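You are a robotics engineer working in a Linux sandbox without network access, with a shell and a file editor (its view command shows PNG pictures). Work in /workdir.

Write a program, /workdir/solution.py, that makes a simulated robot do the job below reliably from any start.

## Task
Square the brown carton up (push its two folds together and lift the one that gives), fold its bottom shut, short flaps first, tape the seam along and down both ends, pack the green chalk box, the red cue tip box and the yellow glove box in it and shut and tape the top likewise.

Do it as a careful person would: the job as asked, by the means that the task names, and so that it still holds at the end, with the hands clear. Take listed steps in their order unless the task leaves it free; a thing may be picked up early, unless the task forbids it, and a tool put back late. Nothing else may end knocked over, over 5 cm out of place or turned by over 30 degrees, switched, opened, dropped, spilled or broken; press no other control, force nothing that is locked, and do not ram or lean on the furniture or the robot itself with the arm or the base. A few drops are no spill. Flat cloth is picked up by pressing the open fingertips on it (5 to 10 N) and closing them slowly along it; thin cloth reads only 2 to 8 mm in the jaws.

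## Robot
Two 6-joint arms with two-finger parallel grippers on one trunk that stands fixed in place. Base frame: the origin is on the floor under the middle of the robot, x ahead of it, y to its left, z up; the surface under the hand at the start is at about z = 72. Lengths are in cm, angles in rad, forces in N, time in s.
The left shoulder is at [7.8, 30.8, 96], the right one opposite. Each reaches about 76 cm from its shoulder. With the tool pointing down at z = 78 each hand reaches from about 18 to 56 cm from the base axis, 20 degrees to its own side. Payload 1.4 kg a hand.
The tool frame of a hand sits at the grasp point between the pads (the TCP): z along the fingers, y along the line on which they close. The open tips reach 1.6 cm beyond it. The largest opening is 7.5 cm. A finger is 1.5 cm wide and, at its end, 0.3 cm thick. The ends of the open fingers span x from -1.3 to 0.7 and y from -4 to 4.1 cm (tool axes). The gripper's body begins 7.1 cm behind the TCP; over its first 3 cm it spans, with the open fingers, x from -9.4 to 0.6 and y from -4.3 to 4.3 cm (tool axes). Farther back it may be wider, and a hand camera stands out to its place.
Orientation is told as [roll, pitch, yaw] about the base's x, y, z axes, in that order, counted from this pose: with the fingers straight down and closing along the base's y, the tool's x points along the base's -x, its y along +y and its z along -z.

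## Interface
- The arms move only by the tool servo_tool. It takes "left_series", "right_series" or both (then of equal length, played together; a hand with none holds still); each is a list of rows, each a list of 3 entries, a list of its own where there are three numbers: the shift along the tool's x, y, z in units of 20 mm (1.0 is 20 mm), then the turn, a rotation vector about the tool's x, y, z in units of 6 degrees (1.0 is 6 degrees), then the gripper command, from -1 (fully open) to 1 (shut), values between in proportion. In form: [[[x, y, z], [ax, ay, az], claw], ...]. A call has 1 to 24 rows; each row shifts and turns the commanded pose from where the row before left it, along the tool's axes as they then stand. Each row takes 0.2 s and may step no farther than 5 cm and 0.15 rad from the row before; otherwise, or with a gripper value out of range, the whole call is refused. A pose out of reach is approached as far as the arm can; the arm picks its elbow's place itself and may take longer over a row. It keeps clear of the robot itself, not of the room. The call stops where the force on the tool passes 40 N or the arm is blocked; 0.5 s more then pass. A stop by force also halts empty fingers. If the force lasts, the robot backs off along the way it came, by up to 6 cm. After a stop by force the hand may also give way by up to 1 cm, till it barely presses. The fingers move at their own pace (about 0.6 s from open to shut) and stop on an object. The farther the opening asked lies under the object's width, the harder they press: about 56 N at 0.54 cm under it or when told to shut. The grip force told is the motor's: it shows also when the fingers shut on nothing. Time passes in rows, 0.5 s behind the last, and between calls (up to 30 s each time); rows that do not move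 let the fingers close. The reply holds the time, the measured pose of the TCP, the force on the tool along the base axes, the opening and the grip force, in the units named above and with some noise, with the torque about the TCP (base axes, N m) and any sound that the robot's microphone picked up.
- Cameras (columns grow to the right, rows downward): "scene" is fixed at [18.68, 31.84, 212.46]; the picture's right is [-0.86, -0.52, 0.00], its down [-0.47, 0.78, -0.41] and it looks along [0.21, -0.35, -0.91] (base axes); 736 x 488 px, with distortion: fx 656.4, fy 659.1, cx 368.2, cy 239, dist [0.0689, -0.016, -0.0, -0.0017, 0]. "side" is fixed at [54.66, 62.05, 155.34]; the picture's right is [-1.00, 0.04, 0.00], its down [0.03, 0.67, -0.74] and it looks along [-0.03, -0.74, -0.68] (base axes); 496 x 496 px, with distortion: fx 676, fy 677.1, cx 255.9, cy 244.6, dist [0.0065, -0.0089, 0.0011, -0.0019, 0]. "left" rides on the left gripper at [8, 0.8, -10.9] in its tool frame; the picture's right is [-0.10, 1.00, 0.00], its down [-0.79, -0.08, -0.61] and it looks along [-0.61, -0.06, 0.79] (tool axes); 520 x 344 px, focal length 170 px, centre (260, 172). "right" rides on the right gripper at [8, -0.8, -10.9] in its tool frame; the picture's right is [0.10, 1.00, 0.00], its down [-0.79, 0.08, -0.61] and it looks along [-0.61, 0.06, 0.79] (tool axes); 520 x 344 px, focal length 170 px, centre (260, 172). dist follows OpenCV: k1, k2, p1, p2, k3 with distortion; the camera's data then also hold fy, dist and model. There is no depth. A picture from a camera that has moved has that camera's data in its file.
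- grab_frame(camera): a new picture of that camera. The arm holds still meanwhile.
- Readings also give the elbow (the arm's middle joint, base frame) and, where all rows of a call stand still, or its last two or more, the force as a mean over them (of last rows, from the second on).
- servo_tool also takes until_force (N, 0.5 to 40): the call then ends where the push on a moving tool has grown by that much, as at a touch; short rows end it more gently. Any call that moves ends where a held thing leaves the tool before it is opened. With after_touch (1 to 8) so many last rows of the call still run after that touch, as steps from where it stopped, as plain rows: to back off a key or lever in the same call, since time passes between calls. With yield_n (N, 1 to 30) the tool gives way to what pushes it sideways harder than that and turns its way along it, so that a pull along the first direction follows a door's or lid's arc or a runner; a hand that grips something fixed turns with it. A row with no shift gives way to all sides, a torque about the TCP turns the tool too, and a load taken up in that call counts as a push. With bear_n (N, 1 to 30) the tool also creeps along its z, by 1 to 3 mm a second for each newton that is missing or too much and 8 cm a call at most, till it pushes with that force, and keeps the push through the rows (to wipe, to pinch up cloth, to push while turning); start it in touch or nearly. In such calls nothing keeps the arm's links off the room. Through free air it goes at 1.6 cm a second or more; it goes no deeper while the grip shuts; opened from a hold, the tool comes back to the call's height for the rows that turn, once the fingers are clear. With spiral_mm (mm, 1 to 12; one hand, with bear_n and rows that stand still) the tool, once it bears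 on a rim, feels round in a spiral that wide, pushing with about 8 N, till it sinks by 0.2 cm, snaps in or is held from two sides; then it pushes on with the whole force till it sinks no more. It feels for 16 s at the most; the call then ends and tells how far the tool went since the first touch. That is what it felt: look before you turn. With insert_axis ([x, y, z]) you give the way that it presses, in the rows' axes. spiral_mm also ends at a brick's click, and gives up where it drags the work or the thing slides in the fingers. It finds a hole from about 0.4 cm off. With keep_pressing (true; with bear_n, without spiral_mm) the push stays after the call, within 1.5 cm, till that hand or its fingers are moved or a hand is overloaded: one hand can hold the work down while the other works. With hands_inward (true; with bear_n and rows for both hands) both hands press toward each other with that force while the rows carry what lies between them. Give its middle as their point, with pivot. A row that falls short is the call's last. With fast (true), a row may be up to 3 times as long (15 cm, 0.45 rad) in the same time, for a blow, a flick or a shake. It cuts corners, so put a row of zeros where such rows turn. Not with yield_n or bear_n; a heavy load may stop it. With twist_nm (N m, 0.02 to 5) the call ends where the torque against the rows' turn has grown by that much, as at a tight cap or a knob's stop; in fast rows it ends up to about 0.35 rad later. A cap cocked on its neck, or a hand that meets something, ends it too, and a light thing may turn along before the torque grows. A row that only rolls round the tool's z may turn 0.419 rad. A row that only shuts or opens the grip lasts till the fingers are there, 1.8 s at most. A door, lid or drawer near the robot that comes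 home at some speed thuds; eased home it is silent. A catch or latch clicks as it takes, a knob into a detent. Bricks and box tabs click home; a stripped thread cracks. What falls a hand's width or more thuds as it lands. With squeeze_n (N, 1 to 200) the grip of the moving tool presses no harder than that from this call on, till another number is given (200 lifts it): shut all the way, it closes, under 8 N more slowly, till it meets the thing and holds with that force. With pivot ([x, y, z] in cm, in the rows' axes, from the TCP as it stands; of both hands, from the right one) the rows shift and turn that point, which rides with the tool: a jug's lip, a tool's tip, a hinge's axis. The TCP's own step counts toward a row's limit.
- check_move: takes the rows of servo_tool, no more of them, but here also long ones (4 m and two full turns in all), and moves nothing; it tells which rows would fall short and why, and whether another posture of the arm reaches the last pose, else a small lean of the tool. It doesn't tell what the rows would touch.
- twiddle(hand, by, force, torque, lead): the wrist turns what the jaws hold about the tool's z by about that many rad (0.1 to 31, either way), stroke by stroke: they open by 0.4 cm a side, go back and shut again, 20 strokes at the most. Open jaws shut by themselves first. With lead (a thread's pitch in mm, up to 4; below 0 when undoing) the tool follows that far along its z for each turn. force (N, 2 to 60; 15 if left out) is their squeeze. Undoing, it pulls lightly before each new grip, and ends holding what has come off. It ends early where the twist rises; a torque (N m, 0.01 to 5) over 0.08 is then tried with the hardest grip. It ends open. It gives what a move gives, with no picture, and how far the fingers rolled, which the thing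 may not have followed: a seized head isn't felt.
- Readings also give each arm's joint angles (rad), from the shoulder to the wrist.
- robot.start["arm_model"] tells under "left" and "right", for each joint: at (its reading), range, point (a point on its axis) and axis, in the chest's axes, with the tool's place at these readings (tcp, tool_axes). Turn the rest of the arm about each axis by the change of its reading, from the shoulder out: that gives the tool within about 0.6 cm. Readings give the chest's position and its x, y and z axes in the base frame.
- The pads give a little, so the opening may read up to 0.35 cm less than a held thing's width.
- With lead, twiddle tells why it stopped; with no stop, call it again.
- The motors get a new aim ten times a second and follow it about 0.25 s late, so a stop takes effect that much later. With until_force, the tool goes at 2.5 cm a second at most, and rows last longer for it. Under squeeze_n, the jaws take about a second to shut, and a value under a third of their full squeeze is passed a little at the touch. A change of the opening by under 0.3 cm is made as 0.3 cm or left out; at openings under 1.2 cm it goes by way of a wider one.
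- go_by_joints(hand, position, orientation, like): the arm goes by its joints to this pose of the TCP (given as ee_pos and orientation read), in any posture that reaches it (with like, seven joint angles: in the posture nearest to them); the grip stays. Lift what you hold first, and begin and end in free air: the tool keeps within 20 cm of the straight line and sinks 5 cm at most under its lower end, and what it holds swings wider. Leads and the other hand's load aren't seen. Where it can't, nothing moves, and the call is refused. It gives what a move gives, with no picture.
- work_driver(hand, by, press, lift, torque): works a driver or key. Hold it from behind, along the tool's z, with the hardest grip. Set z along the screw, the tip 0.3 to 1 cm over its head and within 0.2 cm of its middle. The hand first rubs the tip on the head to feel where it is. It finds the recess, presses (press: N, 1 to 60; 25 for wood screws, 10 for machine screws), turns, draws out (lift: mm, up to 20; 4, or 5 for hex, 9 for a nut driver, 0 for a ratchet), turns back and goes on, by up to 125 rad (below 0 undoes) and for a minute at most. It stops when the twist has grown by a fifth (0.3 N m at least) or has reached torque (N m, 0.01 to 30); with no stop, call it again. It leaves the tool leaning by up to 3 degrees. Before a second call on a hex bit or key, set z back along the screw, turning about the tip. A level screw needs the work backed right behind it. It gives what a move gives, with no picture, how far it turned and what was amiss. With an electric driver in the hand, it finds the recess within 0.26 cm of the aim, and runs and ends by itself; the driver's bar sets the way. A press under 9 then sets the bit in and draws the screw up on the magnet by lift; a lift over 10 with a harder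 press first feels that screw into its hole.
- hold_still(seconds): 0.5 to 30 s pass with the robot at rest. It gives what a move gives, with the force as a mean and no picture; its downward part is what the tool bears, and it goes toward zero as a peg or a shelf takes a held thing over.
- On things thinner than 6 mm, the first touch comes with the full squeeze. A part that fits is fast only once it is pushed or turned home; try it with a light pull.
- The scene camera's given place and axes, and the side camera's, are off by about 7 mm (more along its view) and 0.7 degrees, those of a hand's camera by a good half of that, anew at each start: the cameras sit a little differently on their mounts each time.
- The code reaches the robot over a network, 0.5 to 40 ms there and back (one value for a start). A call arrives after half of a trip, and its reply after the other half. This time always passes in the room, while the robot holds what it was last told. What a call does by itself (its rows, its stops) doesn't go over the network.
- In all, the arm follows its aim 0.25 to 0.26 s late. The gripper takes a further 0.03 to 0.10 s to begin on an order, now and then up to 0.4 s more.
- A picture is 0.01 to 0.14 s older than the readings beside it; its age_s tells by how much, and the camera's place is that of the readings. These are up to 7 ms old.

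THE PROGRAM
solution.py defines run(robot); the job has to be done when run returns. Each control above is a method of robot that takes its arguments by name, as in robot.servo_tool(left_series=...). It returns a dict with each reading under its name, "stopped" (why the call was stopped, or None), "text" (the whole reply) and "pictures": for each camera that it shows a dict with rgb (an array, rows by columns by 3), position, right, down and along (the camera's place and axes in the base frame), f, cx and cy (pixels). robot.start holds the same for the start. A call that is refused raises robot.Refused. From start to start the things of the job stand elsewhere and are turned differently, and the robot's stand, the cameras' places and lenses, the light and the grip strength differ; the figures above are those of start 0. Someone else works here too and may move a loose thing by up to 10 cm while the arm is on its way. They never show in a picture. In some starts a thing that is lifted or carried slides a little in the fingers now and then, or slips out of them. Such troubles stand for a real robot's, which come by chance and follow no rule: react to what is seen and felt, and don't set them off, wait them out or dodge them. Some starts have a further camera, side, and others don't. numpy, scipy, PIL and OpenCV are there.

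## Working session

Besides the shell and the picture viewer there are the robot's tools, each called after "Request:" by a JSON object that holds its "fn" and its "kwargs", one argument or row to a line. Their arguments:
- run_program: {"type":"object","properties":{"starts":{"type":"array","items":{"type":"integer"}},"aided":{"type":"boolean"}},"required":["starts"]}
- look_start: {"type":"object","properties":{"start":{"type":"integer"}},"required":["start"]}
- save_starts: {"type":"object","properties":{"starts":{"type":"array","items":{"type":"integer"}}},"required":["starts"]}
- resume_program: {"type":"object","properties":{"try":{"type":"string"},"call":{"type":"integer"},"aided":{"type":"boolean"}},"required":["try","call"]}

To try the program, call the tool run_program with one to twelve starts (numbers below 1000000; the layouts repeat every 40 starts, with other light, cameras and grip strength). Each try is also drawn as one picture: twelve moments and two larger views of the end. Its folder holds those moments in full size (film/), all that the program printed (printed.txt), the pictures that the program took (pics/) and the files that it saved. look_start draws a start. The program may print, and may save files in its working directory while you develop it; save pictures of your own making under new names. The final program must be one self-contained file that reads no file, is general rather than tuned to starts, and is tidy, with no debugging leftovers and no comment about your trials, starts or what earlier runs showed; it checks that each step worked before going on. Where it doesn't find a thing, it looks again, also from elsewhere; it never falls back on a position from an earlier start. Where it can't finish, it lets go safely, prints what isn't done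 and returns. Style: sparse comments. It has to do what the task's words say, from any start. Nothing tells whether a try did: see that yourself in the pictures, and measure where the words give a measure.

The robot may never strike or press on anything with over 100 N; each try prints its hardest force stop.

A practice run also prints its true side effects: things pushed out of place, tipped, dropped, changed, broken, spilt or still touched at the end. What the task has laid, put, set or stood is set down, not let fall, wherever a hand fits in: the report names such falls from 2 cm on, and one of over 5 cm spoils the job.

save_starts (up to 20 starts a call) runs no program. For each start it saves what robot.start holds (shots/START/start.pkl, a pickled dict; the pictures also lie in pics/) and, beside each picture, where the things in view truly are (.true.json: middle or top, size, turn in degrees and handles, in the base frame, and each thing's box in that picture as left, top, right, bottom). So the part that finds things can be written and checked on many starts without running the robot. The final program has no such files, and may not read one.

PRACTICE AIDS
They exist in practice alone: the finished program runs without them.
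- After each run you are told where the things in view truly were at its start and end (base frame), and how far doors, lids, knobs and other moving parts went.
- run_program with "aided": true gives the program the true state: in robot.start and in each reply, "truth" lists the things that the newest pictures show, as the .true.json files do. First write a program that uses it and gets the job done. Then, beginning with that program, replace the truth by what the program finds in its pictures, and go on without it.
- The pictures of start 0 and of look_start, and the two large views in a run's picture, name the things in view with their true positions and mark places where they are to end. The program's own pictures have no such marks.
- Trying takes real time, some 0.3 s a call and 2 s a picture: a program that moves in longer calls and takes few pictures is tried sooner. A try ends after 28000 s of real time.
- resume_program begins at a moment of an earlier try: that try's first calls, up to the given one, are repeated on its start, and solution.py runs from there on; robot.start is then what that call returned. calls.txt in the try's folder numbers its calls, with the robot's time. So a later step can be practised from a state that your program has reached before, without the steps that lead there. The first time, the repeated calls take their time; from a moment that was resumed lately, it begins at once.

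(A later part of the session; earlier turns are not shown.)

```bash
cd /workdir; cat src/h_job.py
```

```text
# ---------------------------------------------------------------- the job

def cheapest(poses, cost, check, tries=25, enough=.9):
    """The cheapest pose for which check gives room enough; each that fails makes those like it dearer."""
    scaled, dear, best = poses * np.resize([1, 1, .2], poses.shape[1]), cost.copy(), (-np.inf, None)
    for _ in range(tries):
        i = dear.argmin()
        if dear[i] > 1e5:
            break
        spare = check(poses[i])
        best = max(best, (5 * min(spare, enough) - cost[i] / 10, poses[i]), key=lambda entry: entry[0])
        if spare >= enough:
            break
        dear += min(2 + 3 * (enough - spare), 10) * np.exp(-((scaled - scaled[i]) ** 2).sum(1) / 18)
        dear[i] = np.inf
    if best[1] is None:
        raise Trouble('there is no room on the table')
    return best[1]


def least(plans, enough=0):
    """The least room in a row of plans; those after one that has too little are not made."""
    spare = 3
    for plan in plans:
        spare = min(spare, plan().room)
        if spare < enough:
            break
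    return spare


def reach(poses):
    return np.min([norm(poses[..., :2] - BASE[h][:2], axis=-1) for h in HANDS], 0)


def unless(allowed):
    return np.where(allowed, 0, 1e6)


class Job:
    def __init__(self, robot):
        self.arms = Arms(robot)
        self.bench = Bench(self.arms)
        self.work = self.home = None

    # ------------------------------------------------------------ doing a step

    def get_ready(self, plan, thing):
        arms, bench, hands = self.arms, self.bench, list(plan.ready)
        hulls = {h: hull(chain(h, joints(h, way.p, way.R)[0]), way.opening or 0, arms.load[h].balls) for h, way in plan.ready.items()}
        hands.sort(key=lambda h: -apart(hulls[h], arms.hull(OTHER[h])))
        first, sweep = hands[0], np.vstack([plan.sweep, hulls[hands[0]]])
        if apart(sweep, arms.hull(OTHER[first])) < 4.5:
            bench.watch(OTHER[first], thing, sweep)
        bench.go(first, plan.ready[first])
        if hands[1:] and bench.go(hands[1], plan.ready[hands[1]]):
            arms.travel(first, plan.ready[first], bench.blocks())

    def perform(self, thing, planner):
        """Plan a step, go to its start, make sure that the thing still lies there, and act."""
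        off = np.inf
        for _ in range(4):
            plan = planner()
            if plan.room < -1.2:
                raise Trouble('the arms have no room for it')
            self.get_ready(plan, thing)
            if off > 2:
                off = self.bench.glance(thing)
                if off is None:
                    before = thing.but([])
                    self.bench.look(thing)
                    off = max(before.gap(thing.x), 1)
                if off > .6:
                    continue
            return plan.act(self.arms)
        raise Trouble(f'the {thing.name} does not stay in place')

    def step(self, thing, planner, doubt=1.5):
        """Do a step on a thing and look at what has come of it."""
        expected = self.perform(thing, planner)
        if expected is not None:
            thing.x = expected.x
        self.bench.look(thing, doubt)

    def recover(self, thing):
        """Let go, put back what is still held, and look for what has slipped out."""
        arms, bench, things = self.arms, self.bench, [thing]
        arms.wait(1)
        for h, load in arms.load.items():
            if load.thing and arms.width(h) < .8:
                load.thing.x, arms.load[h] = load.thing.carried(load.origin, *arms.pose(h)), EMPTY
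                things += [load.thing] * (load.thing is not thing)
        arms.let_go()
        for h in filter(arms.carrying, HANDS):
            bench.set_down(h)
        for thing in things:
            bench.look(thing, 3)

    def until(self, done, act, thing, tries=3):
        """Act till it is done, recovering from trouble."""
        why = 'it does not get there'
        for _ in range(tries):
            if done():
                return
            try:
                act()
            except Trouble as trouble:
                why = str(trouble)
                print('Trouble:', why)
                self.recover(thing())
        if not done():
            raise Trouble(why)

    def tip(self, planner):
        """Tip the carton by a quarter turn, and see whether it has gone over."""
        bench, carton = self.bench, self.bench.carton
        try:
            tipped = self.perform(carton, lambda: planner(carton, bench.blocks(carton)))
        except Trouble as trouble:
            self.arms.let_go()
            bench.identify(carton, carton.tipped())
            raise trouble
        bench.identify(tipped, carton)

    def standing_up(self, carton, blocks):
        return standing_up(carton, self.work, blocks, self.bench.safe)

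    # ------------------------------------------------------------ choosing places

    def grid(self, back, along, turns):
        """Poses given by their distances from the table's edges."""
        back, along, turns = combinations(back, along, turns)
        return np.c_[(self.bench.corner + np.c_[back, along] @ self.bench.inward)[:, :2], turns]

    def loose_boxes(self):
        return [box for box in self.bench.boxes if not box.floor]

    def crowding(self, points):
        """The cost of the boxes that would have to give way to the points."""
        deep = np.array([np.maximum(1.2 - distance(points, box.blocks()).min(-1), 0) for box in self.loose_boxes()])
        return (12 * (deep > .4) + 3 * deep).sum(0)

    def blocking(self, zone):
        return [box for box in self.loose_boxes() if distance(zone, box.blocks()).min() < .8]

    def slides(self, box, blocks):
        """Places to which a box can slide without meeting anything."""
        poses = self.grid(np.arange(4, 48, 2), np.arange(4, 70, 2), [box.x[2]])
        poses = poses[(box.gap(poses) > 1.5) & (box.gap(poses) < 36) & (self.bench.inside(box.outline(poses)).min((1, 2)) > 1)]
        return poses[box.meeting(box.toward(poses, 10), blocks[1:], .4) < .15]

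    def lifts(self, box, blocks):
        """Free places to which a box could be lifted."""
        poses = self.grid(np.arange(4, 38, 2.5), np.arange(4, 100, 2.5), box.x[2] + vec(1, 45, 90, -45))
        poses = poses[(reach(poses) < 54) & (reach(box.x) < 60) & (self.bench.inside(box.outline(poses)).min((1, 2)) > .5)]
        return poses[distance(box.outline(poses), blocks[1:]).min(1) > 1]

    def parking(self, box, zone, blocks):
        """A place for a box that is clear of the zone and within reach, or None."""
        def clear(points):
            return distance((points - (poses * [1, 1, 0] + TABLE * Z)[:, None]) @ spin(2, poses[:, 2] * DEG), box.parts()).min(1)

        def check(x):
            return (sliding if x[2] == box.x[2] else lifting)(box, x, blocks).room

        poses = np.vstack([self.slides(box, blocks), self.lifts(box, blocks)])
        poses = poses[(clear(zone) > 1.6) & (reach(poses) < 70)]
        if len(poses):
            cost = (norm(poses[:, :2] - box.x[:2], axis=1) / 3 + 6 * (poses[:, 2] != box.x[2]) + np.maximum(reach(poses) - 48, 0) / 3
                    + np.maximum(30 - poses[:, 0], 0) + np.maximum(24 - norm(poses[:, :2] - self.home.x[:2] - [8, 0], axis=1), 0)
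                    + np.maximum(3 - clear(zone), 0) + 4 * np.maximum(3 - clear(Standing(np.zeros(8)).outline(self.work)), 0))
            goal = cheapest(poses, cost, check, 10)
            return goal if check(goal) > 0 else None

    def clearing(self, zone):
        """The moves that take the boxes out of the zone, or None."""
        for order in itertools.permutations(self.blocking(zone)):
            moves = []
            for i, box in enumerate(order):
                goal = self.parking(box, zone, self.bench.blocks(*order[:i + 1]) + [
                    grown(b, .6) for other, x in moves for b in other.but(x).blocks()])
                if goal is None:
                    break
                moves.append((box, goal))
            else:
                return moves

    def squaring_zone(self, x):
        """Points that the flat carton passes on its way to x, and where the left fingers need room there."""
        carton = self.bench.carton
        fingers = vec([-13.5, 0, 1], [-15, -2, 1], [-15, 2, 1], [-17, -1, 1], [-13.5, -4, 1], [-13.5, 4, 1], [1, -15, 1])
        return np.concatenate([carton.outline(carton.x[:3] + u * (x - carton.x[:3])) for u in (.33, .66, 1)]
                              + [place(x * [1, 1, 0] + TABLE * Z, spin(2, x[..., 2] * DEG), fingers)], -2)

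    def room_to_square(self, carton, blocks):
        return least([lambda: overfolding(shoved(carton).but(30, 3), blocks), lambda: squaring(carton, blocks),
                      lambda: self.standing_up(shoved(carton).but(88, 3), blocks)], -1)

    def squaring_place(self):
        bench, carton, boxes = self.bench, self.bench.carton, self.loose_boxes()
        dx, dy, turned = combinations(np.arange(-14, 17, 2), np.arange(-16, 19, 2), np.arange(-18, 73, 6))
        poses = carton.x[:3] + np.c_[dx, dy, turned]
        at, e = poses * [1, 1, 0] + TABLE * Z, heading(poses[:, 2])
        feet = np.stack([at - 14 * e, at + 29 * e, at - 12 * np.cross(Z, e)], 1)
        clear_of_plate = (feet[:, 1, 0] > 18.5) & ((at - 28 * np.cross(Z, e))[:, 0] > 15.5)
        poses = poses[clear_of_plate & (bench.inside(feet).min((1, 2)) > 1) & (abs(poses[:, 2] + 120) < 26)]
        zone, others = self.squaring_zone(poses), bench.blocks(carton, *boxes)[1:]
        behind = poses * [1, 1, 0] + (TABLE + 1) * Z + 32 * heading(poses[:, 2])
        gap, now = carton.gap(poses), intrusion(self.squaring_zone(carton.x[:3]), others)
        cost = (gap / 3 + 3 * (gap > 0) + self.crowding(zone) + np.maximum(abs(poses[:, 2] + 122) - 9, 0) / 3
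                + np.maximum(bench.inside(poses * [1, 1, 0])[:, 0] - 20, 0) + np.maximum(5 - distance(behind, others), 0)
                + np.maximum(3 - distance(carton.outline(poses), others).min(1), 0) + unless(intrusion(zone, others) < 1.2 * now + .1))

        def check(x):
            zone = self.squaring_zone(x)
            blocks = bench.blocks(carton, *self.blocking(zone))
            spare = self.room_to_square(carton.but(x), blocks)
            if spare > 0 and carton.gap(x):
                spare = min(spare, dragging(carton, x, blocks).room)
            return min(spare, -1) if spare > 0 and self.clearing(zone) is None else spare

        return cheapest(poses, cost, check, 40)

    def way_to(self, x):
        """Points that the standing carton passes on its way to x."""
        now = self.bench.carton.x
        carton = Standing([*now[:2], x[2] + wrap(now[2] - x[2], 180), 0, 0, 0, 0, 0])
        return np.vstack([carton.outline(pose) for pose in carton.toward(x, 4)])

    def room_to_close(self, carton, blocks, enough=0):
        """The least room in folding and taping the carton where it stands."""
        plain = carton.but([0, 0, 0, 0, 0], 3)
        shorts, longs = plain.but([92, 92], 4), plain.but([92, 92, 50, 50], 4)
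        return least([lambda: taping(longs, blocks), lambda: folding_shorts(plain, blocks),
                      lambda: folding_long(shorts, 2, blocks), lambda: folding_long(shorts.but(50, 6), 3, blocks)]
                     + [lambda: rolling(plain, blocks), lambda: rolling(plain.tipped(), blocks)] * (not carton.upright), enough)

    def working_place(self):
        """Where the carton can be shut and taped either way up; the arms do it best on a line across the table."""
        bench, carton = self.bench, Standing(np.zeros(8))
        poses = self.grid(np.arange(10, 21, 1.5), np.arange(14, 46, 1.5), np.arange(125, 161, 5))
        far, left = poses[:, :2] @ heading(-45)[:2], poses[:, :2] @ heading(45)[:2]
        cost = (abs(left - np.interp(far, [22, 28, 34, 41], [31, 28, 24, 19.5])) / 2 + self.crowding(carton.outline(poses))
                + abs(poses[:, 2] - np.interp(far, [22, 34, 44], [150, 140, 135])) / 5
                + abs(bench.inside(poses * [1, 1, 0])[:, 0] - 13.5) / 2 + unless(bench.safe(carton.outline(poses)) > 1))

        def check(x):
            spare = min(self.room_to_close(Standing([*x, 0, 0, 0, 0, 0], upright), bench.fixed, -2) for upright in (False, True))
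            return -1 if spare > 0 and self.work is not None and self.clearing(self.way_to(x)) is None else spare

        return cheapest(poses, cost, check, 20, 1.2)

    def gun_place(self):
        """The nearest place from which the gun can be picked up and where it is out of the way."""
        bench, gun = self.bench, self.bench.gun
        dx, dy, turned = combinations(np.arange(-4, 23, 2), np.arange(-16, 13, 2), np.arange(-90, 11, 10))
        poses = gun.x + np.c_[dx, dy, turned]
        grasp = poses[:, 0] + (spin(2, poses[:, 2] * DEG) @ HOLD[0])[:, 0]
        poses = poses[(grasp > 18) & (grasp < 36)]
        blocks, working = bench.blocks(gun), Standing([*self.work, 0, 0, 0, 0, 0]).blocks()
        cost = (gun.gap(poses) / 2 + 2 * np.maximum(6 - distance(gun.outline(poses), working).min(1), 0)
                + unless((gun.meeting(gun.toward(poses, 3), blocks[1:], 1.5) < .3) & (bench.safe(gun.outline(poses)) > 0)))
        return cheapest(poses, cost, lambda x: taking(gun.but(x), blocks + working).room, 80, 1.3)

    # ------------------------------------------------------------ the steps

    def slide(self, box, goal):
        before, goal = box.but([]), box.x + (goal - box.x) * min(1, 18 / norm(goal[:2] - box.x[:2]))
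        self.step(box, lambda: sliding(box, goal, self.bench.blocks(box)), 2)
        if norm(box.at - before.at) < norm(goal[:2] - before.x[:2]) / 3:
            box.pressure = 10

    def clear(self, zone):
        """Take the boxes out of the zone, as far as there are places for them."""
        moves = []

        def done():
            moves[:] = self.clearing(zone) or []
            return not moves

        def act():
            box, goal = moves[0]
            if goal[2] == box.x[2]:
                return self.slide(box, goal)
            self.bench.set_down(*self.perform(box, lambda: lifting(box, goal, self.bench.blocks(box))))
            self.bench.look(box)

        self.until(done, act, lambda: moves[0][0], 6)

    def square(self):
        bench, carton, tried = self.bench, self.bench.carton, []

        def planner():
            if carton.x[3] > 14:
                return overfolding(carton, bench.blocks(carton))
            return squaring(carton, bench.blocks(carton), (0, .1, -.1)[len(tried) % 3], 35 if len(tried) > 1 else 32)

        def act():
            if carton.x[3] > 14:
                cramped = planner().room < -.5
            else:
                cramped = self.room_to_square(carton, bench.blocks(carton)) < (.8 if len(tried) > 2 else .3)
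            if cramped:
                goal = self.squaring_place()
                self.clear(self.squaring_zone(goal))
                if carton.gap(goal) > 2:
                    return self.step(carton, lambda: dragging(carton, goal, bench.blocks(carton)))
            try:
                self.step(carton, planner)
            finally:
                tried.append(carton.x[3])

        self.until(lambda: carton.x[3] > 76, act, lambda: carton, 20)

    def drag(self, goal):
        bench = self.bench
        self.step(bench.carton, lambda: shifting(bench.carton, goal, bench.blocks(bench.carton), bench.safe))

    def shift(self, spare=.6):
        """Drag the standing carton toward the working place till it stands well."""
        bench = self.bench

        def act():
            self.clear(self.way_to(self.work))
            self.drag(self.work)

        self.until(lambda: self.workable(bench.carton, spare), act, lambda: bench.carton, 5)

    def workable(self, carton, spare):
        bench = self.bench
        if abs(carton.x[3]) > 6 or bench.safe(carton.outline()) < -1:
            return False
        return carton.gap(self.work) < 2 or self.room_to_close(carton, bench.blocks(carton), spare) > spare

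    def stand_up(self):
        bench = self.bench
        if self.clearing(self.way_to(self.work)) is None:
            self.work = self.working_place()
        self.clear(self.way_to(self.work))

        def act():
            self.square()
            self.tip(self.standing_up)

        self.until(lambda: isinstance(bench.carton, Standing), act, lambda: bench.carton)
        self.shift()

    def move_gun(self, goal, good, tries=7):
        gun = self.bench.gun

        def act():
            pose = goal()
            self.step(gun, lambda: better(way(gun, pose, self.bench.blocks(gun)) for way in (nudging, hauling)), 2)

        self.until(good, act, lambda: gun, tries)

    def fold(self):
        bench, carton = self.bench, self.bench.carton

        def act():
            k = 2 if carton.x[6] < 36 else 3
            if carton.x[6:].min() < 25:
                self.shift(.1)
            if carton.x[4:6].min() < 85:
                return self.step(carton, lambda: folding_shorts(carton, bench.blocks(carton)))
            self.step(carton, lambda: folding_long(carton, k, bench.blocks(carton)))

        self.until(lambda: carton.x[4:6].min() > 85 and carton.x[6:].min() > 36, act, lambda: carton, 8)

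    def tape(self):
        bench, gun, carton = self.bench, self.bench.gun, self.bench.carton

        def act():
            bench.look(gun)
            self.move_gun(self.gun_place, lambda: taking(gun, bench.blocks(gun)).room > .4)
            self.perform(gun, lambda: taking(gun, bench.blocks(gun)))
            self.perform(carton, lambda: taping(carton, bench.blocks(carton)))
            bench.set_down('right')

        for _ in range(2):
            self.until(lambda: carton.x[6:].min() > 89, act, lambda: carton, 4)
            bench.look(carton)
            seam, ends = np.split(bench.tape_seen(), [4])
            if seam.min() > 0 and ends.min() > -.5:
                return
            carton.x[6:] = 50
        carton.x[6:] = 90
        if (seam > 0).sum() < 3:
            raise Trouble('no tape is to be seen on the seam')

    def turn_over(self):
        bench = self.bench
        self.until(lambda: bench.carton.upright, lambda: self.tip(rolling), lambda: bench.carton, 6)

    def packing_places(self, box):
        """Where the carton and a box have to be for one hand to take the box and lower it in, or else to get nearer to that."""
        bench, carton, most = self.bench, self.bench.carton, 52 if SLOTS[box.paint][0] else 46
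        blocks = bench.blocks(carton, box)
        stands = np.vstack([carton.x[:3], self.grid((12, 15), np.arange(16, 70, 3), [carton.x[2]])])
        stands = stands[carton.meeting(carton.toward(stands, 6), bench.blocks(carton)[1:]) < .15]
        spots = self.slides(box, blocks)
        spots = np.vstack([box.x, spots[box.gap(spots) < 18]])
        i, j = combinations(range(len(stands)), range(len(spots)))
        paths = np.linspace(box.at + Z, spots * [1, 1, 0] + (TABLE + 1) * Z, 8, axis=1)
        clear = np.array([distance(paths, carton.but(x).blocks()[:4]) for x in stands])
        far, barred = [], []
        for h in HANDS:
            stand, spot, out = ((x - BASE[h]) * [1, 1, 0] for x in (stands[i], spots[j], box.x))
            far.append(np.maximum(norm(stand, axis=1) - most + 2, 0) + np.maximum(norm(spot, axis=1) - most, 0) * np.where(j, 1.5, 1))
            barred.append(5 * max(norm(out) - 74, 0) + (norm(out) > 64) * np.maximum(19 - abs(np.cross(stand, unit(out))[:, 2]), 0) * 2)
        cost = (6 * (i > 0) + carton.gap(stands)[i] / 4 + 4 * (j > 0) + box.gap(spots)[j] / 6 + np.min(far, 0) + np.min(barred, 0)
                + (j > 0) * (unless(clear.min(2).ravel() > 4.5) + np.maximum(9 - clear[..., -1].ravel(), 0)))

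        def check(x):
            there = carton.but(x[:3])
            spare = packing(there, box.but(x[3:]), blocks).room
            return min(max(spare, -.5), 2 * sliding(box, x[3:], blocks + there.blocks()).room - 1) if box.gap(x[3:]) else spare

        found = cheapest(np.c_[stands[i], spots[j]], cost, check, 40, .6)
        return found[:3], found[3:]

    def lower_in(self, box, h, ways):
        arms = self.arms
        self.bench.go(h, ways[0])
        arms.move(step=1.2, **{h: ways[1:-1]})
        arms.move(step=.7, **{h: ways[-1]})
        if arms.width(h) < 2.3 or (arms.pose(h)[0] - ways[-1].p)[2] > 2:
            raise Trouble(f'the {box.name} has not gone in')
        box.floor, arms.load[h] = SLOTS[box.paint][1], EMPTY
        arms.grip(h, arms.width(h) + .9)
        arms.move(step=1.5, **{h: ways[-2::-1]})

    def pack(self, box):
        bench = self.bench

        def planner():
            return packing(bench.carton, box, bench.blocks(bench.carton, box))

        def act():
            if planner().room < .3:
                stand, spot = self.packing_places(box)
                if bench.carton.gap(stand) > 1.5:
                    return self.drag(stand)
                if box.gap(spot) > 1:
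                    return self.slide(box, spot)
            self.lower_in(box, *self.perform(box, planner))

        bench.look(box)
        self.until(lambda: box.floor, act, lambda: bench.carton if box.floor else box, 12)

    def put_gun_back(self):
        """Under the plate it can hardly be turned, so it is lined up in front of that first."""
        gun, home = self.bench.gun, self.home.x
        before = vec(max(home[0], 20), *home[1:])
        self.bench.look(gun)
        with suppress(Trouble):
            self.move_gun(lambda: home if gun.gap(before) < 3.5 or gun.x[0] < 18 else before, lambda: gun.near(home, 2.5, 13), 3)
        self.move_gun(lambda: home, lambda: gun.near(home, 4.2, 22), 4)

    def begin(self):
        self.bench.survey()
        self.home, self.work = self.bench.gun.but([]), self.working_place()

    def rest(self):
        for h in HANDS:
            self.bench.go(h, TOUR[h][-1])

    def steps(self):
        return [('finding the things', self.begin), ('squaring the carton up', self.square), ('standing it up', self.stand_up),
                ('folding its bottom shut', self.fold), ('taping its bottom', self.tape), ('turning it over', self.turn_over),
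                *((f'packing the {box.name}', lambda box=box: self.pack(box)) for box in self.bench.boxes),
                ('folding its top shut', self.fold), ('taping its top', self.tape),
                ('putting the tape gun back', self.put_gun_back), ('drawing the hands back', self.rest)]


def run(robot):
    job = Job(robot)
    steps = job.steps()
    for i, (name, step) in enumerate(steps):
        try:
            step()
        except Trouble as trouble:
            print(f'Stopped while {name}: {trouble}. Not done:', '; '.join(name for name, _ in steps[i:]))
            job.arms.let_go()
            return
    print('The carton is packed and taped.')
```

```bash
cd /workdir; sed -n 262,396p src/f_steps.py; cat /tmp/x.py; cat dev/spy.py; cat dev/mk.sh
```

```text
            arms.move(step=.7, **{h: way._replace(force=force * push), OTHER[h]: Way(force=-force * backed * (push @ d) * d)})
            off, before = arms.pose(h)[0] - arms.goal(h)[0], force
            behind = 5.5 * np.arctan2(-off @ push, 5.5 + off @ along)
            force = np.clip(force + .8 * behind / arms.give(h, unit(push)) / (push @ push), 1, 12)
            if behind < .8 or force < before + 1:
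                break
        if behind > (1 if angle > 70 else 1.8) or norm(off) > 3.5:
            raise Trouble('a flap does not go down')


def over_end(carton, k, R, aside, angle, opening=7.5, gap=.2):
    """The TCP for the inner finger to push short flap k; past 90 degrees the jaws straddle the end wall."""
    d, crease = carton.side(k)
    y = R[..., 1] * np.sign(R[..., 1] @ d)[..., None]
    aside = np.cross(d, Z) * np.asarray(aside)[..., None]
    if angle > 90:
        return tcp(crease + (.4 + gap) * d - 3.5 * Z + aside - y * opening / 2 + y * Z * opening, R)
    point = carton.on_flap(k, angle, np.interp(angle, [0, 90], [6, 5.3]), gap + .4)[0]
    return tcp(point + aside + y * (opening / 2 + .3 * np.cos(angle * DEG)), R)


def folding_shorts(carton, blocks):
    """Each hand folds a short flap in, and then both clamp them far past flat, so that they stay down.

    The right hand steadies the carton for the first flap, and that flap, held between the walls, keeps it square."""
    options, found, end = {}, {}, {'left': 0, 'right': 1}
    walls, steady = blocks + carton.blocks()[6:8], carton.x[5] < 12
    for h, k in end.items():
        d = carton.side(k)[0]
        side, lean, flip, aside = combinations(np.arange(-40, 41, 5), (0, 8, 16), (1, -1), range(-3, 4))
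        square = turn(d, side) @ frame(-Z, y=flip[:, None] * d)
        R = turn(np.cross(Z, d), lean) @ square
        pinch = tcp(carton.on_flap(k, 0, 4.5, .2)[0], square)
        stages = [Stage(over_end(carton, k, R, aside, *at), R, walls, 7.5)
                  for at in ((0, 7.5, 2.5), (45, 7.5, 1), (90, 7.5, .5), (150, 2.6, 0))]
        if h == 'right':
            stages += [Stage(pinch - back * square[..., 2], square, walls, 4) for back in (0, 5)]
        options[h], found[h] = rate(h, stages, (lean + 12 * abs(aside)) / 50 + abs(side) / 80), (R, aside, square, pinch)
    *picks, spare = pair(options['left'], options['right'], [(0, 5), (2, 4), (3, 4), (3, 0), (3, 2), (3, 3), (2, 2)])
    found = {h: [column[i] for column in found[h]] for h, i in zip(HANDS, picks)}
    square, pinch = found['right'][2:]

    def at(h, angle, opening=7.5, gap=.2, up=0):
        R, aside = found[h][:2]
        return Way(over_end(carton, end[h], R, aside, angle, opening, gap) + up * Z, R, opening)

    def push(arms, h, backed):
        arms.move(step=1.2, **{h: at(h, 0, gap=.8)})
        carton.x[4 + end[h]] = 30
        bend(arms, h, carton.side(end[h])[0], lambda angle: at(h, angle), 0, backed)
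        arms.move(step=.6, **{h: [at(h, 110, 7.5, 1.8, 1.5)._replace(force=-5 * Z), at(h, 110, 6.2, .2, 1.2)]})
        if (arms.pose(h)[0] - arms.goal(h)[0])[2] > 1.5:
            raise Trouble('the fingers do not get over an end wall')

    def act(arms):
        if steady:
            arms.move(step=1.2, right=Way(pinch))
            arms.grip('right', 0, 30)
        push(arms, 'left', steady)
        if steady:
            arms.grip('right', 4)
            wait = at('right', 0, gap=2.5)
            arms.move(right=[Way(pinch - 5 * square[:, 2]), wait._replace(p=wait.p - 3 * wait.R[:, 2]), wait])
        push(arms, 'right', True)
        arms.move(step=.6, **{h: at(h, 125, 5.6, .2)._replace(force=-3 * Z) for h in HANDS})
        arms.move(rows=6, **{h: at(h, 150, 2.6, 0)._replace(force=0 * Z) for h in HANDS})
        arms.wait(6)
        arms.move(rows=4, **{h: at(h, 125, 6, 1) for h in HANDS})
        arms.move(step=1, **{h: [at(h, 90), at(h, 90, up=4)] for h in HANDS})
        return carton.but([92, 92], 4)

    return Plan(spare, {'left': at('left', 0, gap=2.5), 'right': Way(pinch - 5 * square[:, 2], square, 4) if steady
                        else at('right', 0, gap=2.5)}, act)


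def folding_long(carton, k, blocks):
    """One hand folds a long flap down and holds it there; the other one backs the opposite wall.

    The finger leans over the flap's edge and so bears down on it, since a level push would tip the carton."""
    h, (d, _), rest = HANDS[k - 2], carton.side(k), np.clip(carton.x[4 + k], -20, 60)
    R, S = cone(-Z, (0, 10, 20, 30, 40, 50)), cone(-Z, (15, 30, 45, 60, 75))
    wall = carton.side(k ^ 1)[1] - .4 * d - 1.5 * Z

    def at(R, back, angle, gap=.2):
        R = turn(np.cross(Z, d), back * np.clip((angle - 15) / 75, 0, 1)) @ R
        (point, face), along = carton.on_flap(k, angle, 5.3, gap), tilted(Z, -d, angle)
        less, out, more = (jut(R, face, along, span)[..., None] for span in (1, 2.2, 2.8))
        return Way(tcp(point + out * face, R), R, 0, -face - (more - less) / 1.8 * along)

    i, back = combinations(range(len(R)), (0, 20, 40))
    R, slope = R[i], -at(R, 0, 0).force[i, 2]
    push = rate(h, [Stage(*at(R, back, a, gap)[:2], blocks + carton.but(a, 4 + k).blocks())
                    for a, gap in ((rest, 3.5), (rest, 1.2), (60, 1.2), (90, 1.2))],
                R[:, 2, 2] + 1 + back / 80 + 10 * np.maximum(abs(slope - .85) - .25, 0))
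    backs = rate(OTHER[h], [Stage(tcp(wall - gap * d, S, d), S, blocks + carton.blocks()) for gap in (3.5, 1)], (S[:, 2, 2] + 1) / 2)
    i, j, spare = pair(push, backs, [(0, 0), (1, 1), (2, 1), (3, 1)])
    hand, S = partial(at, R[i], back[i]), S[j]
    stop = tcp(wall, S, d)

    def act(arms):
        arms.move(step=1.2, **{h: Way(hand(rest, .8).p), OTHER[h]: Way(stop)})
        carton.x[4 + k] = max(rest, 20)
        try:
            bend(arms, h, d, hand, rest)
        except Trouble:
            if carton.x[4 + (k ^ 1)] < 30:
                carton.x[4:6] = 75
            raise
        arms.wait(6)
        arms.move(step=1, **{h: [hand(a, gap)._replace(force=0 * Z) for a, gap in ((75, .2), (60, .2), (45, .2), (30, .2), (25, 2.5))]})
        arms.move(**{OTHER[h]: Way(stop - 3 * d)})
        return carton.but(50, 4 + k)

    return Plan(spare, {h: hand(rest, 3.5), OTHER[h]: Way(stop - 3.5 * d, S, 0)}, act)


# In the gun's axes: its weight's centre, balls round it, and the pose of the hand that holds it.
BALANCE = vec(-2.5, -1.2, 2)
GUN_BALLS = vec([10.4, -5.9, 2.9, 3.1], [6.2, -2.8, 2.9, 4], [-17.7, -2.6, 2.9, 2], [-12.7, -2.6, 2.9, 2],
                *(np.r_[2.9 * Z + 2.9 * heading(a), 3.6] for a in range(0, 360, 60)))
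HOLD = vec(-9, -2.6, 2.3), frame(tilted(-Z, X, 20), x=X)


def gun_load(hold):
    p, R = hold
    return Load(4.6, (BALANCE - p) @ R, np.c_[(GUN_BALLS[:, :3] - p) @ R, GUN_BALLS[:, 3]])


def taping(carton, blocks, hold=HOLD):
    """The left hand holds the flaps down while the gun goes up the far end, along the seam and down the near end."""
    u, v, top = carton.side(0)[0], carton.side(2)[0], carton.at + carton.top * Z
    roller, shut = (ROLLER - hold[0]) @ hold[1], blocks + carton.but([90] * 4, 4).blocks()

    def gun(along, up, pitch, forward=0, down=0):
        point, R = top + along * u + up * Z, frame(-v, x=tilted(-u, -Z, pitch)) @ hold[1]
def experiment(j):
    a,b=j.arms,j.bench; L=GL['L']; c=b.carton
    for xl,yl,al,zz,forces in ((.32,.47,6,11.5,(5,7,10,14)),(.32,.47,-2,8.7,(7,10)),(0,.5,6,11.5,(7,15,20)),(.5,.15,6,11.5,(7,15,20)),(0,.75,6,11.5,(7,15))):
        L.grab_frame(camera='scene'); c.x[:3]=true_x(c,L.T)[0][:3]; u,v=c.axes[:,0],-c.axes[:,1]; pivot=c.at+al*u+zz*Z; F={}
        for h in HANDS:
            out=-SIDE[h]*v; R=cone(-out,np.arange(0,56,5),48); cost=20*abs(R[...,0]@out-xl)+20*abs(abs(R[...,1]@out)-yl); P=tcp(pivot+7.8*out,R,-out)
            o=rate(h,[Stage(P+g*out+z*Z,R,b.blocks(c)+c.blocks(),0,-f*out) for g,z,f in((3,0,0),(1,0,12),(1,3,12))],cost,1); i=o.index[0]; F[h]=R[i],P[i],out
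            L.say('exp',h,'room%.1f'%o.room[0],(out@R[i]).round(2).tolist())
        at=lambda z,f,g=0:{h:Way(P+z*Z+g*out,R,0,-f*out) for h,(R,P,out) in F.items()}
        try:
            for h in HANDS: b.go(h,at(0,0,3)[h])
            for f in forces:
                a.move(step=1,**at(0,0,.5)); a.move(rows=5,**at(0,f)); a.move(step=.6,**at(3,f)); a.wait(1); L.grab_frame(camera='scene')
                z=[L.T[k]['centre'][2]-84.6 for k in('brown carton','brown carton back wall')]
                L.say('   force',f,'lift',fm(z),'hands',fm([(a.pose(h)[0]-F[h][1])[2] for h in HANDS]))
                a.move(step=.6,**at(0,f)); a.move(step=.7,**at(0,0,3))
        except Trouble as e: L.say('T',e); a.let_go()
Job.turn_over=experiment

# dev: picture and truth after each way of a move inside the acts
def spy_on(names,split=True,cams=('side',)):
    old=Arms.move; oldperf=Job.perform; state={'on':None}
    def perform(j,thing,planner):
        def p():
            plan=planner(); name=plan.act.__qualname__.split('.')[0]
            if name not in names: return plan
            def act(arms):
                state['on']=thing
                try: return plan.act(arms)
                finally: state['on']=None
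            act.__qualname__=name
            return plan._replace(act=act)
        return oldperf(j,thing,p)
    Job.perform=perform
    def snap(a,hands):
        L=GL['L']; th=state['on']
        for cam in cams:
            r=L.grab_frame(camera=cam); cv2.imwrite('spy%04d_%s.jpg'%(L.n,cam),r['pictures'][cam]['rgb'][...,::-1])
        try: x,more,_=true_x(th,L.T)
        except Exception as e: x,more=th.x,'?'
        s=''
        for h in HANDS:
            p,R=a.pose(h); g,G=a.goal(h); s+=' %s%s lag%s F%s w%.1f'%(h[0],fm((p+R@TIP-th.at)@th.axes),fm((p-g)@th.axes),np.int32(np.round(vec(*a.read[h+'_force'])@th.axes)),a.width(h))
        L.say('  spy',fm(np.r_[(x[:2]-th.x[:2])@th.axes[:2,:2],x[2]-th.x[2]]),np.int32(np.nan_to_num(x[3:],nan=-99)),more,s)
    def move(a,step=2.5,swing=.09,rows=1,squeeze=None,**hands):
        if state['on'] is None: return old(a,step,swing,rows,squeeze,**hands)
        hands={h:[w] if isinstance(w,Way) else w for h,w in hands.items()}; n=max(map(len,hands.values()))
        for i in range(0,n,split or n):
            try: old(a,step,swing,rows,squeeze,**{h:w[i:i+(split or n)] or [Way()] for h,w in hands.items()})
            finally: snap(a,hands)
    Arms.move=move
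#!/bin/bash
# mk.sh [UPTO] [RESUME run] : build solution.py with the dev tail
cd /workdir; echo -e "\nUPTO=${1:-99}; RESUME='${2:-}'" > /tmp/cfg.py; python3 dev/build.py dev/tail.py /tmp/cfg.py "${@:3}"; python3 -m py_compile solution.py
```

```bash
cd /workdir; cat src/b_arm.py
```

```text
# ---------------------------------------------------------------- motion

Way = namedtuple('Way', 'p R opening force at', defaults=(None,) * 5)
Load = namedtuple('Load', 'weight centre balls thing origin', defaults=(None, None))
EMPTY = Load(0, 0 * Z, NOTHING)
MOST_LEAD = .49


class Arms:
    """Moves the hands in true coordinates, allowing for joint offsets, friction, loads and pushes."""

    def __init__(self, robot):
        self.robot, self.read = robot, dict(robot.start)
        self.load = {h: EMPTY for h in HANDS}
        self.opening = {h: self.read[h + '_opening'] for h in HANDS}
        self.sent, self.aim, self.drag, self.wrench, self.unsure = {}, {}, {}, {}, {}
        for h in HANDS:
            self.reset(h)

    def angles(self, h):
        return np.delete(self.read[h + '_joint angles'], 2) + OFFSET[h]

    def reset(self, h):
        self.sent[h], self.aim[h] = self.angles(h) - OFFSET[h], self.angles(h)
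        self.drag[h], self.wrench[h], self.unsure[h] = np.zeros(6), np.zeros(6), True

    def correct(self, h, offset, shift):
        self.aim[h] = self.aim[h] + offset
        OFFSET[h], SHIFT[h] = OFFSET[h] + offset, SHIFT[h] + shift

    def pose(self, h):
        return chain(h, self.angles(h))[:2]

    def goal(self, h):
        return chain(h, self.aim[h])[:2]

    def hull(self, h):
        return hull(chain(h, self.angles(h)), self.width(h), self.load[h].balls)

    def width(self, h):
        return self.read[h + '_opening']

    def give(self, h, direction):
        """How far (cm) a newton bends the arm in a direction."""
        c = chain(h, self.aim[h])
        return (chain(h, self.aim[h] + spring(h, c, direction)).P - c.P) @ direction

    def carrying(self, *hands):
        return any(self.load[h].weight for h in hands)

    def note(self, reply):
        self.read.update({k: v for k, v in reply.items() if k != 'pictures'})

    def wait(self, seconds):
        self.note(self.robot.hold_still(seconds=seconds))

    def lead(self, h, Q, opening, wrenches):
        """The joint commands under which the arm comes to the true angles Q and exerts the wrenches."""
        c, load, drags = chain(h, Q), self.load[h], []
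        for step in np.diff(np.vstack([self.aim[h], Q]), axis=0):
            drags.append(np.clip((drags[-1] if drags else self.drag[h]) + step / (.3 * DEG), -1, 1))
        weight = load.weight * Z
        free = Q + lag(c, np.array(drags), load.weight)
        free += spring(h, c, weight + 0 * c.P, np.cross(c.R @ load.centre / 100, weight))
        push = spring(h, c, wrenches[:, :3], wrenches[:, 3:])
        push /= np.maximum(norm(push, axis=1, keepdims=True) / MOST_LEAD, 1)
        tries = limited(h, free + np.linspace(1, 0, 11)[:, None, None] * push, .01)
        allowed = guard(h, tries, opening) > 0
        allowed[-1] = True
        return tries[allowed.argmax(0), np.arange(len(Q))] - OFFSET[h], drags[-1]

    def play(self, tracks, leeway=3, **options):
        """Run tracks of (true joint angles, opening, wrench), one a hand; rows may fall a little short."""
        tracks = {h: [np.array(column) for column in zip(*track)] for h, track in tracks.items()}
        led, needs = {}, []
        for h, (Q, openings, wrenches) in tracks.items():
            commands, self.drag[h] = self.lead(h, Q, openings.max(), wrenches)
            led[h] = np.vstack([self.sent[h], commands])
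            c = chain(h, led[h])
            needs += [norm(np.diff(c.P, axis=0), axis=1) / 4.5,
                      norm(rotvec(np.swapaxes(c.R[:-1], 1, 2) @ c.R[1:]), axis=1) / .135]
        parts = np.maximum(np.ceil(np.max(needs, 0)), 1).astype(int)
        steps = [(i, (k + 1) / n) for i, n in enumerate(parts) for k in range(n)]
        for first in range(0, len(steps), 24):
            batch, rows, sent = steps[first:first + 24], {}, {}
            for h, (_, openings, _) in tracks.items():
                sent[h] = np.array([self.sent[h]] + [led[h][i] * (1 - u) + led[h][i + 1] * u for i, u in batch])
                c = chain(h, sent[h])
                back = np.swapaxes(c.R[:-1], 1, 2)
                shifts = (back @ np.diff(c.P, axis=0)[..., None])[..., 0] / 2
                turns = rotvec(back @ c.R[1:]) / (6 * DEG)
                rows[h + '_series'] = [[s.tolist(), t.tolist(), float(np.clip(1 - openings[i] / 3.75, -1, 1))]
                                       for s, t, (i, _) in zip(shifts, turns, batch)]
            try:
                reply = self.robot.servo_tool(**rows, **options)
            except self.robot.Refused as refusal:
                raise Trouble(str(refusal))
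            self.note(reply)
            why = reply['stopped'] or next((f'{key}: {reply[key]}' for key in reply if 'out of reach' in key), '')
            row = re.search(r'row (\d+)', why)
            done = min(int(row[1]), len(batch)) if row else len(batch)
            end = batch[done - 1][0]
            for h, (Q, openings, wrenches) in tracks.items():
                self.sent[h], self.aim[h] = sent[h][done], Q[end]
                self.opening[h], self.wrench[h] = openings[end], wrenches[end]
                if reply['stopped'] and f'({OTHER[h]} hand)' not in why:
                    self.reset(h)
                elif why:
                    self.sent[h], self.unsure[h] = sent[h][done - 1:done + 1].mean(0), True
            short = re.search(r'short by ([\d.]+) cm', why)
            lacking = float(short[1]) + .2 if short else 1 if 'left the tool' in why and not self.carrying(*tracks) else np.inf
            if lacking < min(leeway, 1.5):
                rest = {h: list(zip(*track))[min(end + bool(short), len(track[0]) - 1):] for h, track in tracks.items()}
                return self.play(rest, leeway - lacking, **options) if end + bool(short) < len(parts) else None
            if why:
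                raise Trouble(why)

    def move(self, step=2.5, swing=.09, rows=1, squeeze=None, **hands):
        """Lead hands in straight lines through ways; what a way leaves out stays as it is."""
        hands = {h: [ways] if isinstance(ways, Way) else ways for h, ways in hands.items()}
        now = {h: (*self.goal(h), self.opening[h], self.wrench[h]) for h in hands}
        tracks = {h: [] for h in hands}
        for i in range(max(map(len, hands.values()))):
            then, count = {}, rows
            for h, ways in hands.items():
                way = ways[i] if i < len(ways) else Way()
                p, R, opening = (old if new is None else new for old, new in zip(now[h], way[:3]))
                wrench = now[h][3]
                if way.force is not None:
                    wrench = np.r_[way.force, np.cross(0 * Z if way.at is None else way.at - p, way.force) / 100]
                then[h] = p, R, opening, wrench
                count = max(count, norm(p - now[h][0]) / step, norm(rotvec(now[h][1].T @ R)) / swing,
                            norm((wrench - now[h][3])[:3]) / 1.5, norm((wrench - now[h][3])[3:]) / .3)
            count = int(np.ceil(count - 1e-6))
            u = np.arange(1, count + 1)[:, None] / count
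            for h in hands:
                (p0, R0, _, w0), (p1, R1, opening, w1) = now[h], then[h]
                Q = joints(h, p0 + (p1 - p0) * u, R0 @ Rotation.from_rotvec(rotvec(R0.T @ R1) * u).as_matrix())[0]
                if norm(chain(h, Q[-1]).P - p1) > 3 or slack(h, Q).min() < -.15:
                    raise Trouble(f'the {h} hand cannot reach')
                tracks[h] += [(limited(h, q), opening, w0 + (w1 - w0) * k) for q, k in zip(Q, u)]
            now = then
        self.play(tracks, **({} if squeeze is None else {'squeeze_n': squeeze}))

    def grip(self, h, opening, squeeze=200):
        self.move(rows=4 if opening else 7, squeeze=squeeze, **{h: Way(opening=opening)})

    def withdraw(self, h):
        """Draw a hand back or up, whichever there is room for."""
        p, R = self.goal(h)
        shifts = np.array([2 * Z - 5 * R[:, 2], -5 * R[:, 2], 5 * Z, 4 * Z + 3 * X, 4 * Z - 3 * X, 3 * Z, Z - 2 * R[:, 2]])
        Q, margin = joints(h, p + shifts, np.broadcast_to(R, (len(shifts), 3, 3)))
        body = hull(chain(h, Q), self.width(h), self.load[h].balls)
        spare = np.min([10 * margin, guard(h, Q, self.width(h)), apart(body, self.hull(OTHER[h])) - .5], 0)
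        if spare.max() > 0:
            self.move(step=1.5, **{h: Way(p + shifts[(spare > 0).argmax()], force=0 * Z)})

    def let_go(self):
        """Ease off, open hands that carry nothing, and draw back."""
        with suppress(Trouble):
            self.move(rows=4, **{h: Way(*self.pose(h), force=0 * Z) for h in HANDS})
        for h in HANDS:
            if not self.carrying(h) and self.width(h) < 7:
                with suppress(Trouble):
                    self.grip(h, min(self.width(h) + 3.5, 7.5))
            with suppress(Trouble):
                self.withdraw(h)

    def settle(self, h):
        """After a stop the pose that the robot holds as its command is not known; name it anew."""
        self.reset(h)
        c = chain(h, self.sent[h])
        try:
            self.note(self.robot.go_by_joints(
                hand=h, position=(c.P - SHIFT[h]).tolist(), like=np.insert(self.sent[h], 2, 0).tolist(),
                orientation=Rotation.from_matrix(c.R * [-1, 1, -1]).as_euler('xyz').tolist()))
            self.unsure[h] = False
        except self.robot.Refused:
            pass

    def glide(self, **routes):
        """Follow routes of joint angles through free air; hands given together arrive together."""
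        fine, count = {}, 1
        for h, route in routes.items():
            if self.unsure[h]:
                self.settle(h)
            points = np.vstack([self.aim[h]] + list(route))
            Q = np.vstack([np.linspace(a, b, 20) for a, b in zip(points, points[1:])])
            c = chain(h, Q)
            pace = np.max([norm(np.diff(c.P, axis=0), axis=1) / 3.6, abs(np.diff(Q, axis=0)).max(1) / .11,
                           norm(rotvec(np.swapaxes(c.R[:-1], 1, 2) @ c.R[1:]), axis=1) / .11], 0)
            fine[h] = Q, np.r_[0, np.cumsum(pace + 1e-9)] * (1.25 if self.load[h].weight else 1)
            count = max(count, int(np.ceil(fine[h][1][-1])))
        u = np.r_[np.arange(1, count) / count, 1 - .35 / count, 1]
        self.play({h: [(q, self.opening[h], np.zeros(6)) for q in np.transpose([np.interp(u * t[-1], t, j) for j in Q.T])]
                   for h, (Q, t) in fine.items()})

    def route(self, h, goal, blocks, other, opening, seed):
        """Joint angles that lead to the goal, and by how much they lack the room that is wanted."""
        rng, start, held, weights = np.random.default_rng(seed), self.aim[h], self.load[h].balls, vec(1.5, 1.5, 1.2, .8, .8, .4)
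        blocks = list(blocks) + [TOP]

        def clear(Q):
            c = chain(h, Q)
            body = np.concatenate([skin(c, opening, held), links(c)], -2)
            return np.stack([room(body, blocks), np.minimum(guard(h, Q, opening), room(body, [PLATE])) + 1,
                             apart(hull(c, opening, held), other) - 1.2], -1)

        ends = clear(np.array([start, goal])) - .3

        def lack(Q):
            eased = [e + 5 * norm((Q - q) * weights, axis=-1)[..., None] for e, q in zip(ends, (start, goal))]
            return np.maximum(np.minimum(3, np.minimum(*eased)) - clear(Q), 0).max(-1)

        plain, drawn = [start, goal], []
        for q, far in ((start, goal), (goal, start)):
            c = chain(h, q)
            shifts = np.vstack([vec([8, 0], [16, 0], [24, 0], [2, -6], [6, -11]) @ [Z, c.R[:, 2]], rng.uniform(.2, 1, (120, 1)) * (
                5 * rng.normal(size=(120, 3)) + rng.uniform([0, -12], [20, 0], (120, 2)) @ [Z, c.R[:, 2]])])
            near = joints(h, c.P + shifts, np.broadcast_to(c.R, (125, 3, 3)))[0]
            plain.append(limited(h, near[:5], .02))
            drawn.append(near[5:] + (far - q) * rng.uniform(0, .6, (120, 6)) * (rng.random((120, 1)) < .5))
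        between = start + (goal - start) * rng.random((160, 6)) + rng.normal(size=(160, 6)) * [.25, .2, .3, .3, .25, .2]
        drawn = limited(h, np.vstack(drawn + [between - rng.random((160, 1)) * [0, .5, .2, 0, 0, 0]]), .08)
        nodes = np.vstack(plain + [drawn[np.argsort(lack(drawn) + .01 * rng.random(len(drawn)))[:40 + 35 * seed]]])
        length = norm((nodes[:, None] - nodes) * weights, axis=-1)
        lacks, checked, best = 0 * length, set(), (np.inf, None, None)
        for attempt in range(120):
            if attempt == 1:
                u = np.linspace(0, 1, 12)[1:, None, None, None] ** 2
                lacks[:2] = np.maximum(lacks[:2], lack(nodes[:2, None] * (1 - u) + nodes * u).max(0))
                lacks[:, :2] = lacks[:2].T
            if attempt == 12:
                i, j = np.triu_indices(len(nodes))
                lacks[i, j] = lacks[j, i] = np.maximum(lacks[i, j], lack((nodes[i] + nodes[j]) / 2))
            before, path = dijkstra(length + .1 + 4 * lacks, indices=1, return_predecessors=True)[1], [0]
            while path[-1] != 1:
                path.append(before[path[-1]])
            edges = list(zip(path, path[1:]))
            fresh = set(edges) - checked
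            for i, j in fresh:
                lacks[i, j] = lacks[j, i] = lack(np.linspace(nodes[i], nodes[j], int(length[i, j] * 16) + 3)).max()
            checked |= fresh
            total = sum(length[e] + .1 + 4 * lacks[e] for e in edges)
            if total < best[0]:
                best = total, nodes[path[1:]], max(lacks[e] for e in edges)
            if not fresh or total < length[0, 1] + .2:
                break
        return best[1:]

    def travel(self, h, goal, blocks, opening=None):
        """Go through free air to a way, or to joint angles."""
        if isinstance(goal, Way):
            opening, (goal, margin) = goal.opening, joints(h, goal.p, goal.R)
            if margin < -.03:
                raise Trouble(f'the {h} hand cannot reach')
        opening = self.opening[h] if opening is None else opening
        for seed in range(3):
            route, lack = self.route(h, limited(h, goal), blocks, self.hull(OTHER[h]), max(opening, self.width(h)), seed)
            if lack < 1.6 + .4 * seed:
                self.opening[h] = opening
                try:
                    return self.glide(**{h: route})
                except Trouble as trouble:
                    if 'out of reach' not in str(trouble):
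                        raise
        raise NoWay(f'the {h} hand finds no free way')
```

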